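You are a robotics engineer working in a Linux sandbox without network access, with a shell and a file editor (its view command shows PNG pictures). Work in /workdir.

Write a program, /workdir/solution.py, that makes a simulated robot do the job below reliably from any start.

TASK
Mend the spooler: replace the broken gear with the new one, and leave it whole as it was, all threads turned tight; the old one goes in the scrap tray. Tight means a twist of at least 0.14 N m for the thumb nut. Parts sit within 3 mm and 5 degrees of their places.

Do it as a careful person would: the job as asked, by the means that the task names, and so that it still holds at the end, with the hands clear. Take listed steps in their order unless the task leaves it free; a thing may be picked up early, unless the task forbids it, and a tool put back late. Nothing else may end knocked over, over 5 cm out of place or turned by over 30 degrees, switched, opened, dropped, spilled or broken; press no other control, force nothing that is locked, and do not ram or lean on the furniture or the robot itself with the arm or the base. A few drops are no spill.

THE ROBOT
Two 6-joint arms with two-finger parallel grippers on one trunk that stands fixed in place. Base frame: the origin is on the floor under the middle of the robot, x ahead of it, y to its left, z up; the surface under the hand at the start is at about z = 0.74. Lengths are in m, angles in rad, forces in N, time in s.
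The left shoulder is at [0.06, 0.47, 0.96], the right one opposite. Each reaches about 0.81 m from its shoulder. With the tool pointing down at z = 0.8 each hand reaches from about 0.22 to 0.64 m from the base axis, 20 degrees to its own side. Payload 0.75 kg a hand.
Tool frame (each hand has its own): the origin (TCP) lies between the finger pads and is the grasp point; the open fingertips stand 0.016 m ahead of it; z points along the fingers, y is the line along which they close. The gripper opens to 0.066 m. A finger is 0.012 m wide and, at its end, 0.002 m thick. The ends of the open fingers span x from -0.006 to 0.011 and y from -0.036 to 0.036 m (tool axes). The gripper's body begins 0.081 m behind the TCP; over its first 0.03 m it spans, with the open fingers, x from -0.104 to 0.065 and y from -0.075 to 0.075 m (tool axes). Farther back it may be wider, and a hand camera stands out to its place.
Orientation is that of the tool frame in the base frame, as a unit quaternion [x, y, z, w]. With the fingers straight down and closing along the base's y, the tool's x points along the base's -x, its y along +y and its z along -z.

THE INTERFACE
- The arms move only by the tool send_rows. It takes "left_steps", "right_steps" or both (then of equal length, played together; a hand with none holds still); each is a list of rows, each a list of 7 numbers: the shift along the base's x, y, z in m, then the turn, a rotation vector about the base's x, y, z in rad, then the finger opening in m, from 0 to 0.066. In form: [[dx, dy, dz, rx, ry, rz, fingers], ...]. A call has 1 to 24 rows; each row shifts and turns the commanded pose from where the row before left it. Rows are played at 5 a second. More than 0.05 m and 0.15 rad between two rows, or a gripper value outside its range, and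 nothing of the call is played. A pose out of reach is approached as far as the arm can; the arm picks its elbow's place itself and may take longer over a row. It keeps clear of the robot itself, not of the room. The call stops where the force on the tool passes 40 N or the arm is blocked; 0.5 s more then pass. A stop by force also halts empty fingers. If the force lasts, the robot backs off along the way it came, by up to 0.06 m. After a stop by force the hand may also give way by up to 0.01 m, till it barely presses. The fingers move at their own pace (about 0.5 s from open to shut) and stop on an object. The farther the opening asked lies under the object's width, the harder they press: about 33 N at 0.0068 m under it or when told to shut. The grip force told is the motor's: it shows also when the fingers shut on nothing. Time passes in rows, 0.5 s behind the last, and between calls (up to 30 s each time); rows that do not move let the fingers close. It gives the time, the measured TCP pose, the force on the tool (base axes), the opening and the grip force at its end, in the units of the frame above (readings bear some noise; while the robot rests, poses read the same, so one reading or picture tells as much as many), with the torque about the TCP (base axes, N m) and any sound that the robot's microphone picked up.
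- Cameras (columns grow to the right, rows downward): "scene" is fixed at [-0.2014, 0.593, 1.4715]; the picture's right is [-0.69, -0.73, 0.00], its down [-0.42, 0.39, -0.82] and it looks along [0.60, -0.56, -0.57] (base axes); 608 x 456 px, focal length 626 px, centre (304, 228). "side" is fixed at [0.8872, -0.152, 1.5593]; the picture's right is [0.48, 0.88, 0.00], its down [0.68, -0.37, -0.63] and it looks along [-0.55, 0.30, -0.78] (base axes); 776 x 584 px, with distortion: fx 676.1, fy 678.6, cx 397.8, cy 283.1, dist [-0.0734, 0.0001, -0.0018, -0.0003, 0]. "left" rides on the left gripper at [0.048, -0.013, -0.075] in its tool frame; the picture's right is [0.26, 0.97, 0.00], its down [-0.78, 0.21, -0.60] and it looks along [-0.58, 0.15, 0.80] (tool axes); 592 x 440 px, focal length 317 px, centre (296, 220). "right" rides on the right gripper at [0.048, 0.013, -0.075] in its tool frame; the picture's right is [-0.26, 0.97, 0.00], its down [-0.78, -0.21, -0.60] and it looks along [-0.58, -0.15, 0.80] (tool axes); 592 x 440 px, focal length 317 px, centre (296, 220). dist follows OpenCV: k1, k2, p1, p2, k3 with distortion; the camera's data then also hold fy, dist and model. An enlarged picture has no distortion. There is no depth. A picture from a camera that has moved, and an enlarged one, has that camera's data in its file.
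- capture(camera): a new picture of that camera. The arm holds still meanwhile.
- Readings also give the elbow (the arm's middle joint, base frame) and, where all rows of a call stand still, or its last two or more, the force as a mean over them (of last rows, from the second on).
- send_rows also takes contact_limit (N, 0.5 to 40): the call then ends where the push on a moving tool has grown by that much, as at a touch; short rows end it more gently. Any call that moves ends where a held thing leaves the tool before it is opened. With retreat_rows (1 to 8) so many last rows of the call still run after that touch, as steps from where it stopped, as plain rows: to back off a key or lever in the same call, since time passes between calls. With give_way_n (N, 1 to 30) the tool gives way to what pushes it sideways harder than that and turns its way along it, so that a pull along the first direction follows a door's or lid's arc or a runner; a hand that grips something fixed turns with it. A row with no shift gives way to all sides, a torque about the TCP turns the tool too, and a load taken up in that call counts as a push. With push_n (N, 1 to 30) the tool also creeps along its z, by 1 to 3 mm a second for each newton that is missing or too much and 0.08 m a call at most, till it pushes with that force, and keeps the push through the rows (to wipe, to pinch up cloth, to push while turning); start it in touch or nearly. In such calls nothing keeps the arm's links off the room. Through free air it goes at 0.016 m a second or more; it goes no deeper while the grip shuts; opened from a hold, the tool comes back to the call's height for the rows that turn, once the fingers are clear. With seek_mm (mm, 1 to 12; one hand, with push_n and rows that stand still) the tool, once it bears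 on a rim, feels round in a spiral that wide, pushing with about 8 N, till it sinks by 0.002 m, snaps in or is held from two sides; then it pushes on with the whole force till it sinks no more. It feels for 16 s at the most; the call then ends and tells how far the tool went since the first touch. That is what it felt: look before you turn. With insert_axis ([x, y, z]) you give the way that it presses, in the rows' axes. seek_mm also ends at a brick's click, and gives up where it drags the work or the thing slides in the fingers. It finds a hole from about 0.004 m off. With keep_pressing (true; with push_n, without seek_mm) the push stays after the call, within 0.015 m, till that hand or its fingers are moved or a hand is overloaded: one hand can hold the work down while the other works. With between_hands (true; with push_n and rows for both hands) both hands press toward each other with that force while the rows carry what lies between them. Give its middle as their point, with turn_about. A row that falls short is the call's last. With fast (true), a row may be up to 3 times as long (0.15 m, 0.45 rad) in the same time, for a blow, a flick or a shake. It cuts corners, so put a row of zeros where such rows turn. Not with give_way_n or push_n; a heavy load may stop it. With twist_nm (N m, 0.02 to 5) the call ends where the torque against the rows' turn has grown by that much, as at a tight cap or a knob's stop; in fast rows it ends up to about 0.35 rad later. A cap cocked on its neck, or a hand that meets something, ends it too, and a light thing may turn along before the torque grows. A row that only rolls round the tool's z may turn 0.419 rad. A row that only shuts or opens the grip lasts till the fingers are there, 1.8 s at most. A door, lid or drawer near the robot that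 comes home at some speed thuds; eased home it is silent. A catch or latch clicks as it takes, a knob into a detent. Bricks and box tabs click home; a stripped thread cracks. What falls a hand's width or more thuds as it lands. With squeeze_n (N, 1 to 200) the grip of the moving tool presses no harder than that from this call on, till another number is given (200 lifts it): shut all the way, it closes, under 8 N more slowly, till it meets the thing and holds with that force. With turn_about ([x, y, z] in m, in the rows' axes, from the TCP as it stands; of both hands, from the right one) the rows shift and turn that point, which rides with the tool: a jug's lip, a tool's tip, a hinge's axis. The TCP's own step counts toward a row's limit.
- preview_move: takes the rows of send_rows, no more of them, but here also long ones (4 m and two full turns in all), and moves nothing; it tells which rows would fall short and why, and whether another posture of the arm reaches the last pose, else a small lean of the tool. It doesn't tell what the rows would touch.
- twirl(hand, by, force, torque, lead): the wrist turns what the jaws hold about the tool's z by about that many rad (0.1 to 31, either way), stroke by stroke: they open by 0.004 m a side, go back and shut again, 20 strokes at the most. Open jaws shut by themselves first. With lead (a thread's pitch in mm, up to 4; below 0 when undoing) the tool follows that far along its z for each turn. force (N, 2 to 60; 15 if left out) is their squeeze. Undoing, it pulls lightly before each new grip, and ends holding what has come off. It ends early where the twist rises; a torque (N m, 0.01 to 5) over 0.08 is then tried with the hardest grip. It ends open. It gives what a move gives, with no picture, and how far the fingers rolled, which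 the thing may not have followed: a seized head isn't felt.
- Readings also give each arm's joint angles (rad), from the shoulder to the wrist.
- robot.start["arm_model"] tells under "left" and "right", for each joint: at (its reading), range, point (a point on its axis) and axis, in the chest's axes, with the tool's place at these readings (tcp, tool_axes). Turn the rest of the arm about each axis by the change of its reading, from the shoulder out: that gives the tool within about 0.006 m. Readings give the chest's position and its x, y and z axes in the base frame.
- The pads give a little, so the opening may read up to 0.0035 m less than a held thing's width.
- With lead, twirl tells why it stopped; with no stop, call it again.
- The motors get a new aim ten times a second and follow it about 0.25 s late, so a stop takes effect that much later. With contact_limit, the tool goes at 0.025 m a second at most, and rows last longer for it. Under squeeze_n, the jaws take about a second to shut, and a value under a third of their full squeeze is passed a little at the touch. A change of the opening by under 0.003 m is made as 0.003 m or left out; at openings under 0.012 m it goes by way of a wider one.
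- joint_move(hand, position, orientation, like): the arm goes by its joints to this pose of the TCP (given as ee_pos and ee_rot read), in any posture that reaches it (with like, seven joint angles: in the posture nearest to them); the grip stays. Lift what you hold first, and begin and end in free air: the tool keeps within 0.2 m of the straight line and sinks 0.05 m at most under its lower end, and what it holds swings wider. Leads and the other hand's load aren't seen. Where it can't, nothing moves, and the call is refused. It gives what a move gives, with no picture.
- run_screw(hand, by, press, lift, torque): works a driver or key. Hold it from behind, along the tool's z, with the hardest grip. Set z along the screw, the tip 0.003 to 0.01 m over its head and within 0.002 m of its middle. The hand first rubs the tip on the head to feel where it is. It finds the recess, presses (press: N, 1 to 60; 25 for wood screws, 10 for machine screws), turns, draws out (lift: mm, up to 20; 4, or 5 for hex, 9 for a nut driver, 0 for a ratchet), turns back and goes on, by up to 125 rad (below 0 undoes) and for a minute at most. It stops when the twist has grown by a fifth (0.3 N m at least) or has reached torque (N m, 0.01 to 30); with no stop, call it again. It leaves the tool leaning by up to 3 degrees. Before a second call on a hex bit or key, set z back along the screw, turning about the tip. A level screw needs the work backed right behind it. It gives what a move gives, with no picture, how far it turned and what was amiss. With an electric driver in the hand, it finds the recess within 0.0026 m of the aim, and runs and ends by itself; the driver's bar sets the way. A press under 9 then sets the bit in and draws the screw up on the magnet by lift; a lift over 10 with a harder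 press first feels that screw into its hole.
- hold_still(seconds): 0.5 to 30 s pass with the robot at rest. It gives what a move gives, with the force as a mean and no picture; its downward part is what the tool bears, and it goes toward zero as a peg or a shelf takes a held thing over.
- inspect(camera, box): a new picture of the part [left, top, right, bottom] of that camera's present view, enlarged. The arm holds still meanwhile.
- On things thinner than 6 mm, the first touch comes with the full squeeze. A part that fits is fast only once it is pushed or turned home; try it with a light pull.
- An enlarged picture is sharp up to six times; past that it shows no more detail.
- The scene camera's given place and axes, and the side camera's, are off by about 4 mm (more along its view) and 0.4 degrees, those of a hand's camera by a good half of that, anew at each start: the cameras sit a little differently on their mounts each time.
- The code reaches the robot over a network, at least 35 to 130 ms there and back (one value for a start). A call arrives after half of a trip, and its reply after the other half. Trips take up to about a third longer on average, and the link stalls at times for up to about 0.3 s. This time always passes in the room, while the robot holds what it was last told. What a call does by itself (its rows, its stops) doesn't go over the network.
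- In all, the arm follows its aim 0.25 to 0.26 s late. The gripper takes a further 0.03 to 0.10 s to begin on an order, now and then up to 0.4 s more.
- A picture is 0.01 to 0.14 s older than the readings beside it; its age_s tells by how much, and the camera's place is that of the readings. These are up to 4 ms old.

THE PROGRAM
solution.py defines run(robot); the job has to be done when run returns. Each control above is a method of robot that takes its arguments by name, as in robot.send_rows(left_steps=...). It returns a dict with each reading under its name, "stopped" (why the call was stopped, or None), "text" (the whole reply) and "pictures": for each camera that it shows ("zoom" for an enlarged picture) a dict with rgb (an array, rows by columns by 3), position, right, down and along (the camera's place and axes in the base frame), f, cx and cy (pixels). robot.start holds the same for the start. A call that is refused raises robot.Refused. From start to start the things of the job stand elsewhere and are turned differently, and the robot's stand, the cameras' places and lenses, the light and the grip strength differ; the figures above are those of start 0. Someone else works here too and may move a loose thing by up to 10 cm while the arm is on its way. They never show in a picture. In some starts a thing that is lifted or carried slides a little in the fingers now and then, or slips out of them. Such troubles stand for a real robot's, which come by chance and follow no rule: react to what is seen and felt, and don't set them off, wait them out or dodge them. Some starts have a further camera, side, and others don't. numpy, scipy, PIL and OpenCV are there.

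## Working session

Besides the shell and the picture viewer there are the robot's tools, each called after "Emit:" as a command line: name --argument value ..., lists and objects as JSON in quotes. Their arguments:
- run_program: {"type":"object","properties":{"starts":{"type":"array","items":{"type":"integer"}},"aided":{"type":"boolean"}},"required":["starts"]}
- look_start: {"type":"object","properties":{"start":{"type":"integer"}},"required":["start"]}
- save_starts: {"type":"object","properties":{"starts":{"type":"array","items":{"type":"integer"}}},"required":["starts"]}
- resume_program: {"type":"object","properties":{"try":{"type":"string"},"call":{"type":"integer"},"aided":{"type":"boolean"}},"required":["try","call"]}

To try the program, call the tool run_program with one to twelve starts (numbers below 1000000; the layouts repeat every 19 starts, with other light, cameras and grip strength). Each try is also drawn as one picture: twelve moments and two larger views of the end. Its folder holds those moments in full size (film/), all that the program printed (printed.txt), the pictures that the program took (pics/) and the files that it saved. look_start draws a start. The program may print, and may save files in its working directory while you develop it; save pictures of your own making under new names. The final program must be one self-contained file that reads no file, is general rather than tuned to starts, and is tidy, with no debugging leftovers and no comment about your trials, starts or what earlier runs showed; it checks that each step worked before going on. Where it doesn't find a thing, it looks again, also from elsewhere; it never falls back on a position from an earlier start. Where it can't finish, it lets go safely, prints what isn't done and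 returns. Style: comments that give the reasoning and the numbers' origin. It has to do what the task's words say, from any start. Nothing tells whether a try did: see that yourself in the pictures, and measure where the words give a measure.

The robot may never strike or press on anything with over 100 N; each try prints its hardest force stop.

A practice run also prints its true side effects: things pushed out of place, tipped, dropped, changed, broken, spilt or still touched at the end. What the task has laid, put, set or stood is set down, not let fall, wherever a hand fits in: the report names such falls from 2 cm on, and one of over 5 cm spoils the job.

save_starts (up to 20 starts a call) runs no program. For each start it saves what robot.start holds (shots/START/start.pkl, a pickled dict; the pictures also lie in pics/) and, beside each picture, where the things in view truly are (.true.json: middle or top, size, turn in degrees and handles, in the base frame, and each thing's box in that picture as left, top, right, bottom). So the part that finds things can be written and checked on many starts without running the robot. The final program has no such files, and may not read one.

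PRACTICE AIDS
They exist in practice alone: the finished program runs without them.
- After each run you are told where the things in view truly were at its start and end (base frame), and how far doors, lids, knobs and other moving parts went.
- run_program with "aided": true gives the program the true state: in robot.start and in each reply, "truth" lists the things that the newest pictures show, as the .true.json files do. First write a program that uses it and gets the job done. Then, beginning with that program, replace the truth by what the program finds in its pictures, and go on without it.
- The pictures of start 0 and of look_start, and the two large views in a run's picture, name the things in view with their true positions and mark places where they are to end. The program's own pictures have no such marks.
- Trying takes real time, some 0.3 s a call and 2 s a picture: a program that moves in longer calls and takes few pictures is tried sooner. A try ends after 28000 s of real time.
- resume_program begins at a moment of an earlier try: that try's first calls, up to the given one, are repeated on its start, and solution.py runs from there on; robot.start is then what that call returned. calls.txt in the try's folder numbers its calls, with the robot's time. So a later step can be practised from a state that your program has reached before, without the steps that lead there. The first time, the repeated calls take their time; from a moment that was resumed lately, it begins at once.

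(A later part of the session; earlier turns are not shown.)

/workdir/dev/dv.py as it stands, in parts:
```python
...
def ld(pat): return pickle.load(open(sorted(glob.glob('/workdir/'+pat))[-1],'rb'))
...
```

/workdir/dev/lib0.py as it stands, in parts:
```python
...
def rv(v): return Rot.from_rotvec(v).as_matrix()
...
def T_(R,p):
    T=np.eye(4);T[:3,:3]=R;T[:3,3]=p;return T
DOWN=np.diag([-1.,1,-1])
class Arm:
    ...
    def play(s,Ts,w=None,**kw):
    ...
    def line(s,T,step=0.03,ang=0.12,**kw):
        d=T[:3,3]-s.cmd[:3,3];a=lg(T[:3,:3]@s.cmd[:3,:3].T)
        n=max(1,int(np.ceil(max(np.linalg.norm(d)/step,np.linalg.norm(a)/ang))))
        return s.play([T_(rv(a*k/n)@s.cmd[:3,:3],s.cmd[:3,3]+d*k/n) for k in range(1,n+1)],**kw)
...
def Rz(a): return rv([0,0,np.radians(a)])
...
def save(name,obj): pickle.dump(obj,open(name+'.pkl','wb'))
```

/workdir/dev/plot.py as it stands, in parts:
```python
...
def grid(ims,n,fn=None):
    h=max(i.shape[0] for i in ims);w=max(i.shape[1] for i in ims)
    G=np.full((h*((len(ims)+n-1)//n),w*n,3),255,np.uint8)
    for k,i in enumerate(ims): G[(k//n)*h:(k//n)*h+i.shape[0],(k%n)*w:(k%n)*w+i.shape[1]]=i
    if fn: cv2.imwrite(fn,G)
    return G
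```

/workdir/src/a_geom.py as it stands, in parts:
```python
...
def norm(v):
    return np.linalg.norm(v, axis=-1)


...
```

View /tmp/a.png

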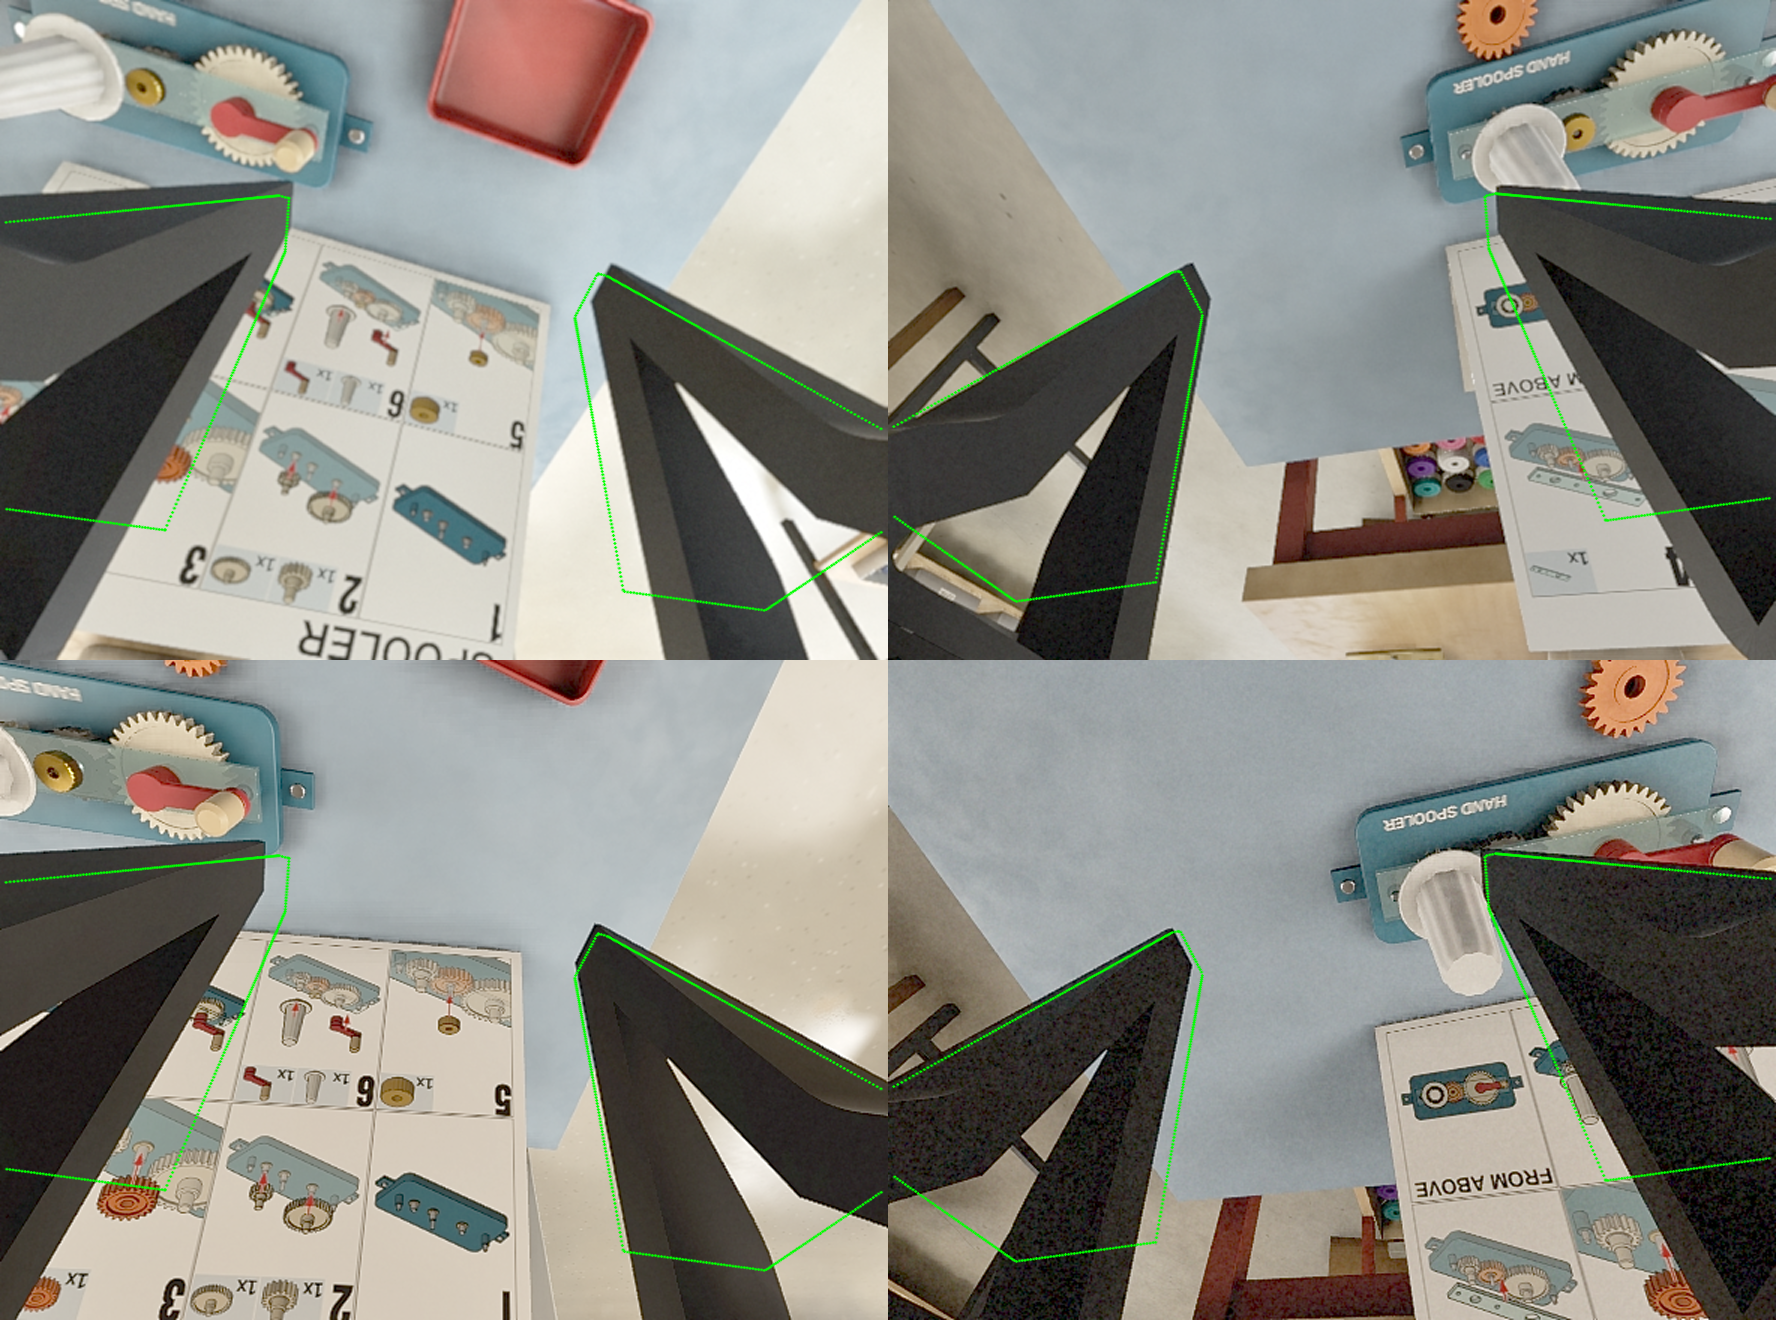

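```bash
cd /workdir; cat > dev/exp1.py <<'E'
def run(robot):
    tr={t['name']:t for t in robot.start['truth']}
    c=np.array(tr['thumb nut']['centre'])
    A={h:Arm(robot,h) for h in ('left','right')}
    main='left' if c[1]>0 else 'right'
    oth='right' if main=='left' else 'left'
    sg=1 if main=='left' else -1
    shots=[]
    def snap(a,tag):
        r=robot.capture(camera=a.h);shots.append((tag,a.h,{k:v for k,v in r.items() if k not in('pictures','truth','text')},r['pictures'][a.h]))
    for h in (oth,main):
        a=A[h];s=1 if h=='left' else -1
        a.line(T_(DOWN,[0.28,c[1]+s*0.2,0.95]))
        a.line(T_(DOWN,[0.28,c[1]+s*0.2,0.87]))
        for w in (0.066,0.044,0.022,0.0):
            a.play([a.cmd]*3,w=w);snap(a,'f')
        a.line(T_(DOWN,[0.28,c[1]+s*0.2,0.97]),w=0.066)
        if h==oth: a.line(T_(DOWN,[0.28,s*0.45,1.0]))
    a=A[main]
    rng=np.random.default_rng(int(c[0]*1000))
    for k in range(22):
        yaw=[0,0,0,0,30,60,90,90,90,45,0,-30,-60,-90,-90,-90,-45,0,0,0,0,0][k]
        tilt=rng.uniform(0,25)*(k%3==1)
        d=np.array([c[0]-.06,c[1]-0.47*sg,0]);d/=np.linalg.norm(d)
        R=rv(np.cross(d,[0,0,1])*np.radians(tilt))@Rz(yaw)@DOWN
        p=np.r_[c[:2]+[0,0.02]+rng.uniform(-.02,.02,2)-d[:2]*0.02,rng.uniform(.905,.94)]+R[:,0]*0.02*[1,1,0]
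        a.line(T_(R,p));snap(a,'v')
    save('shots',(c,robot.start['arm_model'],shots))
E
cat dev/lib0.py dev/exp1.py > solution.py
```

```text
(no output)
```

Emit:
run_program --starts '[8,16,4,2,27,31]' --aided true

```text
start 8: the program ran to its end; ended at 60 s after 67 calls; force stops 0; side effects: none; picture: runs/009_start8/film.png
truly, at the start (base frame, m): crank gear middle [0.37, 0.122, 0.773], turned -90.0 degrees; spindle gear middle [0.37, 0.026, 0.773], turned -90.0 degrees; new gear middle [0.225, 0.051, 0.746], turned -61.0 degrees; gear cover middle [0.37, 0.082, 0.773], turned -90.0 degrees; thumb nut middle [0.37, 0.064, 0.782], turned -90.0 degrees; spooler crank middle [0.37, 0.145, 0.805], turned -90.0 degrees; winding cone middle [0.37, 0.026, 0.826], turned -90.0 degrees; broken gear middle [0.37, 0.064, 0.762], turned -82.0 degrees; scrap tray top [0.244, 0.302, 0.744], turned -66.0 degrees; leaflet middle [0.589, 0.182, 0.873], turned -92.0 degrees; scrap tray middle [0.244, 0.302, 0.755], turned -66.0 degrees
truly, at the end (base frame, m): crank gear middle [0.37, 0.122, 0.773], turned -90.0 degrees; spindle gear middle [0.37, 0.026, 0.773], turned -90.0 degrees; new gear middle [0.225, 0.051, 0.746], turned -61.0 degrees; gear cover middle [0.37, 0.082, 0.773], turned -90.0 degrees; thumb nut middle [0.37, 0.064, 0.782], turned -90.0 degrees; spooler crank middle [0.37, 0.145, 0.805], turned -90.0 degrees; winding cone middle [0.37, 0.026, 0.826], turned -90.0 degrees; broken gear middle [0.37, 0.064, 0.762], turned -82.0 degrees; scrap tray top [0.244, 0.302, 0.744], turned -66.0 degrees; leaflet middle [0.589, 0.182, 0.873], turned -92.0 degrees; scrap tray middle [0.244, 0.302, 0.755], turned -66.0 degrees

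start 16: the program ran to its end; ended at 57 s after 67 calls; force stops 0; side effects: none; picture: runs/009_start16/film.png
truly, at the start (base frame, m): crank gear middle [0.37, 0.072, 0.773], turned -90.0 degrees; spindle gear middle [0.37, -0.024, 0.773], turned -90.0 degrees; new gear middle [0.393, 0.178, 0.746], turned 102.0 degrees; gear cover middle [0.37, 0.032, 0.773], turned -90.0 degrees; thumb nut middle [0.37, 0.014, 0.782], turned -90.0 degrees; spooler crank middle [0.37, 0.095, 0.805], turned -90.0 degrees; winding cone middle [0.37, -0.024, 0.826], turned -90.0 degrees; broken gear middle [0.37, 0.014, 0.762], turned -82.0 degrees; scrap tray top [0.232, 0.193, 0.744], turned -109.0 degrees; scrap tray middle [0.232, 0.193, 0.755], turned -109.0 degrees; leaflet middle [0.603, 0.028, 0.873], turned -87.0 degrees
truly, at the end (base frame, m): crank gear middle [0.37, 0.072, 0.773], turned -90.0 degrees; spindle gear middle [0.37, -0.024, 0.773], turned -90.0 degrees; new gear middle [0.393, 0.178, 0.746], turned 102.0 degrees; gear cover middle [0.37, 0.032, 0.773], turned -90.0 degrees; thumb nut middle [0.37, 0.014, 0.782], turned -90.0 degrees; spooler crank middle [0.37, 0.095, 0.805], turned -90.0 degrees; winding cone middle [0.37, -0.024, 0.826], turned -90.0 degrees; broken gear middle [0.37, 0.014, 0.762], turned -82.0 degrees; scrap tray top [0.232, 0.193, 0.744], turned -109.0 degrees; scrap tray middle [0.232, 0.193, 0.755], turned -109.0 degrees; leaflet middle [0.603, 0.028, 0.873], turned -87.0 degrees

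start 4: the program ran to its end; ended at 61 s after 67 calls; force stops 0; side effects: none; picture: runs/009_start4/film.png
truly, at the start (base frame, m): crank gear middle [0.42, 0.022, 0.773], turned -90.0 degrees; spindle gear middle [0.42, -0.074, 0.773], turned -90.0 degrees; new gear middle [0.415, -0.209, 0.746], turned -175.0 degrees; gear cover middle [0.42, -0.018, 0.773], turned -90.0 degrees; thumb nut middle [0.42, -0.036, 0.782], turned -90.0 degrees; spooler crank middle [0.42, 0.045, 0.805], turned -90.0 degrees; winding cone middle [0.42, -0.074, 0.826], turned -90.0 degrees; broken gear middle [0.42, -0.036, 0.762], turned -82.0 degrees; scrap tray top [0.462, 0.225, 0.744], turned -114.0 degrees; scrap tray middle [0.462, 0.225, 0.755], turned -114.0 degrees; leaflet middle [0.652, -0.013, 0.873], turned -89.0 degrees
truly, at the end (base frame, m): crank gear middle [0.42, 0.022, 0.773], turned -90.0 degrees; spindle gear middle [0.42, -0.074, 0.773], turned -90.0 degrees; new gear middle [0.415, -0.209, 0.746], turned -175.0 degrees; gear cover middle [0.42, -0.018, 0.773], turned -90.0 degrees; thumb nut middle [0.42, -0.036, 0.782], turned -90.0 degrees; spooler crank middle [0.42, 0.045, 0.805], turned -90.0 degrees; winding cone middle [0.42, -0.074, 0.826], turned -90.0 degrees; broken gear middle [0.42, -0.036, 0.762], turned -82.0 degrees; scrap tray top [0.462, 0.225, 0.744], turned -114.0 degrees; leaflet middle [0.652, -0.013, 0.873], turned -89.0 degrees; scrap tray middle [0.462, 0.225, 0.755], turned -114.0 degrees

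start 2: the program ran to its end; ended at 56 s after 67 calls; force stops 0; side effects: none; picture: runs/009_start2/film.png
truly, at the start (base frame, m): crank gear middle [0.42, 0.022, 0.773], turned -90.0 degrees; spindle gear middle [0.42, -0.074, 0.773], turned -90.0 degrees; new gear middle [0.339, 0.035, 0.746], turned 98.0 degrees; gear cover middle [0.42, -0.018, 0.773], turned -90.0 degrees; thumb nut middle [0.42, -0.036, 0.782], turned -90.0 degrees; spooler crank middle [0.42, 0.045, 0.805], turned -90.0 degrees; winding cone middle [0.42, -0.074, 0.826], turned -90.0 degrees; broken gear middle [0.42, -0.036, 0.762], turned -82.0 degrees; scrap tray top [0.282, 0.221, 0.744], turned -103.0 degrees; scrap tray middle [0.282, 0.221, 0.755], turned -103.0 degrees; leaflet middle [0.633, 0.076, 0.873], turned -86.0 degrees
truly, at the end (base frame, m): crank gear middle [0.42, 0.022, 0.773], turned -90.0 degrees; spindle gear middle [0.42, -0.074, 0.773], turned -90.0 degrees; new gear middle [0.339, 0.035, 0.746], turned 98.0 degrees; gear cover middle [0.42, -0.018, 0.773], turned -90.0 degrees; thumb nut middle [0.42, -0.036, 0.782], turned -90.0 degrees; spooler crank middle [0.42, 0.045, 0.805], turned -90.0 degrees; winding cone middle [0.42, -0.074, 0.826], turned -90.0 degrees; broken gear middle [0.42, -0.036, 0.762], turned -82.0 degrees; scrap tray top [0.282, 0.221, 0.744], turned -103.0 degrees; leaflet middle [0.633, 0.076, 0.873], turned -86.0 degrees; scrap tray middle [0.282, 0.221, 0.755], turned -103.0 degrees

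start 27: the program ran to its end; ended at 60 s after 67 calls; force stops 0; side effects: none; picture: runs/009_start27/film.png
truly, at the start (base frame, m): crank gear middle [0.37, 0.122, 0.773], turned -90.0 degrees; spindle gear middle [0.37, 0.026, 0.773], turned -90.0 degrees; new gear middle [0.225, 0.051, 0.746], turned -61.0 degrees; gear cover middle [0.37, 0.082, 0.773], turned -90.0 degrees; thumb nut middle [0.37, 0.064, 0.782], turned -90.0 degrees; spooler crank middle [0.37, 0.145, 0.805], turned -90.0 degrees; winding cone middle [0.37, 0.026, 0.826], turned -90.0 degrees; broken gear middle [0.37, 0.064, 0.762], turned -82.0 degrees; scrap tray top [0.244, 0.302, 0.744], turned -66.0 degrees; scrap tray middle [0.244, 0.302, 0.755], turned -66.0 degrees; leaflet middle [0.589, 0.182, 0.873], turned -92.0 degrees
truly, at the end (base frame, m): crank gear middle [0.37, 0.122, 0.773], turned -90.0 degrees; spindle gear middle [0.37, 0.026, 0.773], turned -90.0 degrees; new gear middle [0.225, 0.051, 0.746], turned -61.0 degrees; gear cover middle [0.37, 0.082, 0.773], turned -90.0 degrees; thumb nut middle [0.37, 0.064, 0.782], turned -90.0 degrees; spooler crank middle [0.37, 0.145, 0.805], turned -90.0 degrees; winding cone middle [0.37, 0.026, 0.826], turned -90.0 degrees; broken gear middle [0.37, 0.064, 0.762], turned -82.0 degrees; scrap tray top [0.244, 0.302, 0.744], turned -66.0 degrees; leaflet middle [0.589, 0.182, 0.873], turned -92.0 degrees; scrap tray middle [0.244, 0.302, 0.755], turned -66.0 degrees

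start 31: the program ran to its end; ended at 59 s after 67 calls; force stops 0; side effects: none; picture: runs/009_start31/film.png
truly, at the start (base frame, m): crank gear middle [0.37, -0.028, 0.773], turned -90.0 degrees; spindle gear middle [0.37, -0.124, 0.773], turned -90.0 degrees; new gear middle [0.22, -0.327, 0.746], turned 75.0 degrees; gear cover middle [0.37, -0.068, 0.773], turned -90.0 degrees; thumb nut middle [0.37, -0.086, 0.782], turned -90.0 degrees; spooler crank middle [0.37, -0.005, 0.805], turned -90.0 degrees; winding cone middle [0.37, -0.124, 0.826], turned -90.0 degrees; broken gear middle [0.37, -0.086, 0.762], turned -82.0 degrees; scrap tray top [0.389, 0.226, 0.744], turned -74.0 degrees; leaflet middle [0.554, -0.12, 0.873], turned -92.0 degrees; scrap tray middle [0.389, 0.226, 0.755], turned -74.0 degrees
truly, at the end (base frame, m): crank gear middle [0.37, -0.028, 0.773], turned -90.0 degrees; spindle gear middle [0.37, -0.124, 0.773], turned -90.0 degrees; new gear middle [0.22, -0.327, 0.746], turned 75.0 degrees; gear cover middle [0.37, -0.068, 0.773], turned -90.0 degrees; thumb nut middle [0.37, -0.086, 0.782], turned -90.0 degrees; spooler crank middle [0.37, -0.005, 0.805], turned -90.0 degrees; winding cone middle [0.37, -0.124, 0.826], turned -90.0 degrees; broken gear middle [0.37, -0.086, 0.762], turned -82.0 degrees; scrap tray top [0.389, 0.226, 0.744], turned -74.0 degrees; leaflet middle [0.554, -0.12, 0.873], turned -92.0 degrees; scrap tray middle [0.389, 0.226, 0.755], turned -74.0 degrees
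```

```bash
cd /workdir; python3 - <<'E'
import sys;sys.path.insert(0,'/workdir/dev')
from dv import *
c,am,S=ld('runs/009_start16/shots.pkl')
grid([np.uint8(255*(s[3]['rgb'][...,::-1]/255)**0.5) for s in S[:8]],4,'/tmp/a.png')
print([s[2][s[1]+'_grip_width'] for s in S[:8]])
E
```

```text
Traceback (most recent call last):
  File "<stdin>", line 5, in <module>
KeyError: 'right_grip_width'
```

View /tmp/a.png

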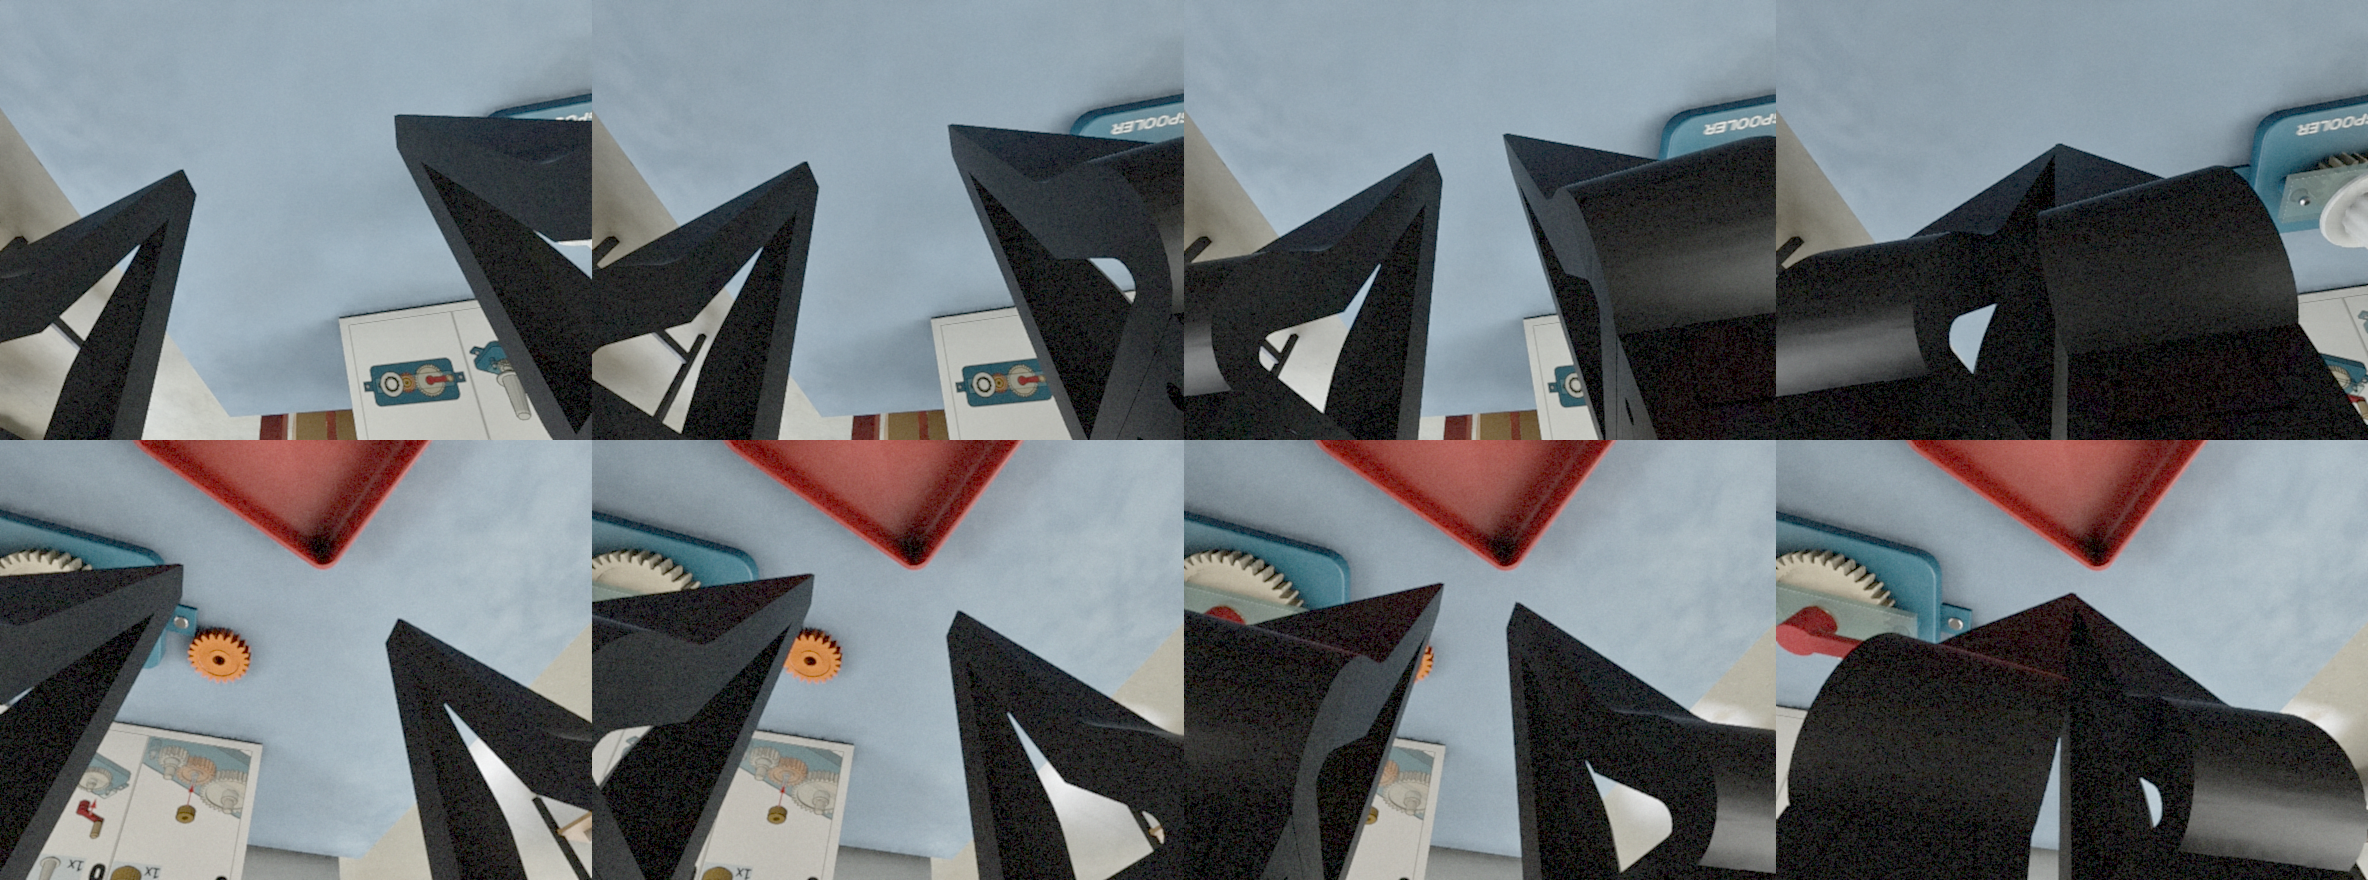

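```bash
cd /workdir; ls; ls src dev runs | head -80; cat src/a_geom.py
```

```text
dev
pics
runs
shots
solution.py
src
start0
dev:
XN.pkl
dv.py
exp1.py
kin.py
lib0.py
models.py
plot.py
rect.py

runs:
002_start3
003_start0
004_start1
004_start13
005_start1
006_start1
006_start20
007_start8
008_start1
008_start14
008_start15
008_start4
009_start16
009_start2
009_start27
009_start31
009_start4
009_start8

src:
a_geom.py
b_mesh.py
c_vision.py
import cv2
import numpy as np
from scipy.spatial.transform import Rotation

MM = 0.001
DEG = np.pi / 180
UP = np.array([0.0, 0.0, 1.0])


# ---------------------------------------------------------------- poses (4 x 4 matrices)

def rot(vector):
    return Rotation.from_rotvec(vector).as_matrix()


def rotvec(matrix):
    return Rotation.from_matrix(matrix).as_rotvec()


def pose(R=np.eye(3), p=(0, 0, 0)):
    T = np.eye(4)
    T[:3, :3], T[:3, 3] = R, p
    return T


def shift(x=0.0, y=0.0, z=0.0):
    return pose(p=(x, y, z))


def spin(x=0.0, y=0.0, z=0.0):
    return pose(rot([x, y, z]))


def inv(T):
    return pose(T[:3, :3].T, -T[:3, :3].T @ T[:3, 3])


def apply(T, points):
    return np.asarray(points, float) @ T[:3, :3].T + T[:3, 3]


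def nudged(T, step):
    """T shifted by step[:3] and turned about its own origin by step[3:], in the outer axes."""
    return pose(rot(step[3:]) @ T[:3, :3], T[:3, 3] + step[:3])


def gap(A, B):
    """The step that nudges B to A."""
    return np.r_[A[:3, 3] - B[:3, 3], rotvec(A[:3, :3] @ B[:3, :3].T)]


def norm(v):
    return np.linalg.norm(v, axis=-1)


def unit(v):
    return v / np.maximum(norm(v), 1e-12)[..., None]


def wrap(angle, period=2 * np.pi):
    return (angle + period / 2) % period - period / 2


def yaw_of(T):
    return np.arctan2(T[1, 0] - T[0, 1], T[0, 0] + T[1, 1])


def lean_of(T):
    return np.arccos(np.clip(T[2, 2], -1, 1))


def swing(a, b):
    """The shortest rotation from direction a to direction b."""
    axis = np.cross(a, b)
    return rot(unit(axis) * np.arctan2(norm(axis), a @ b))
```

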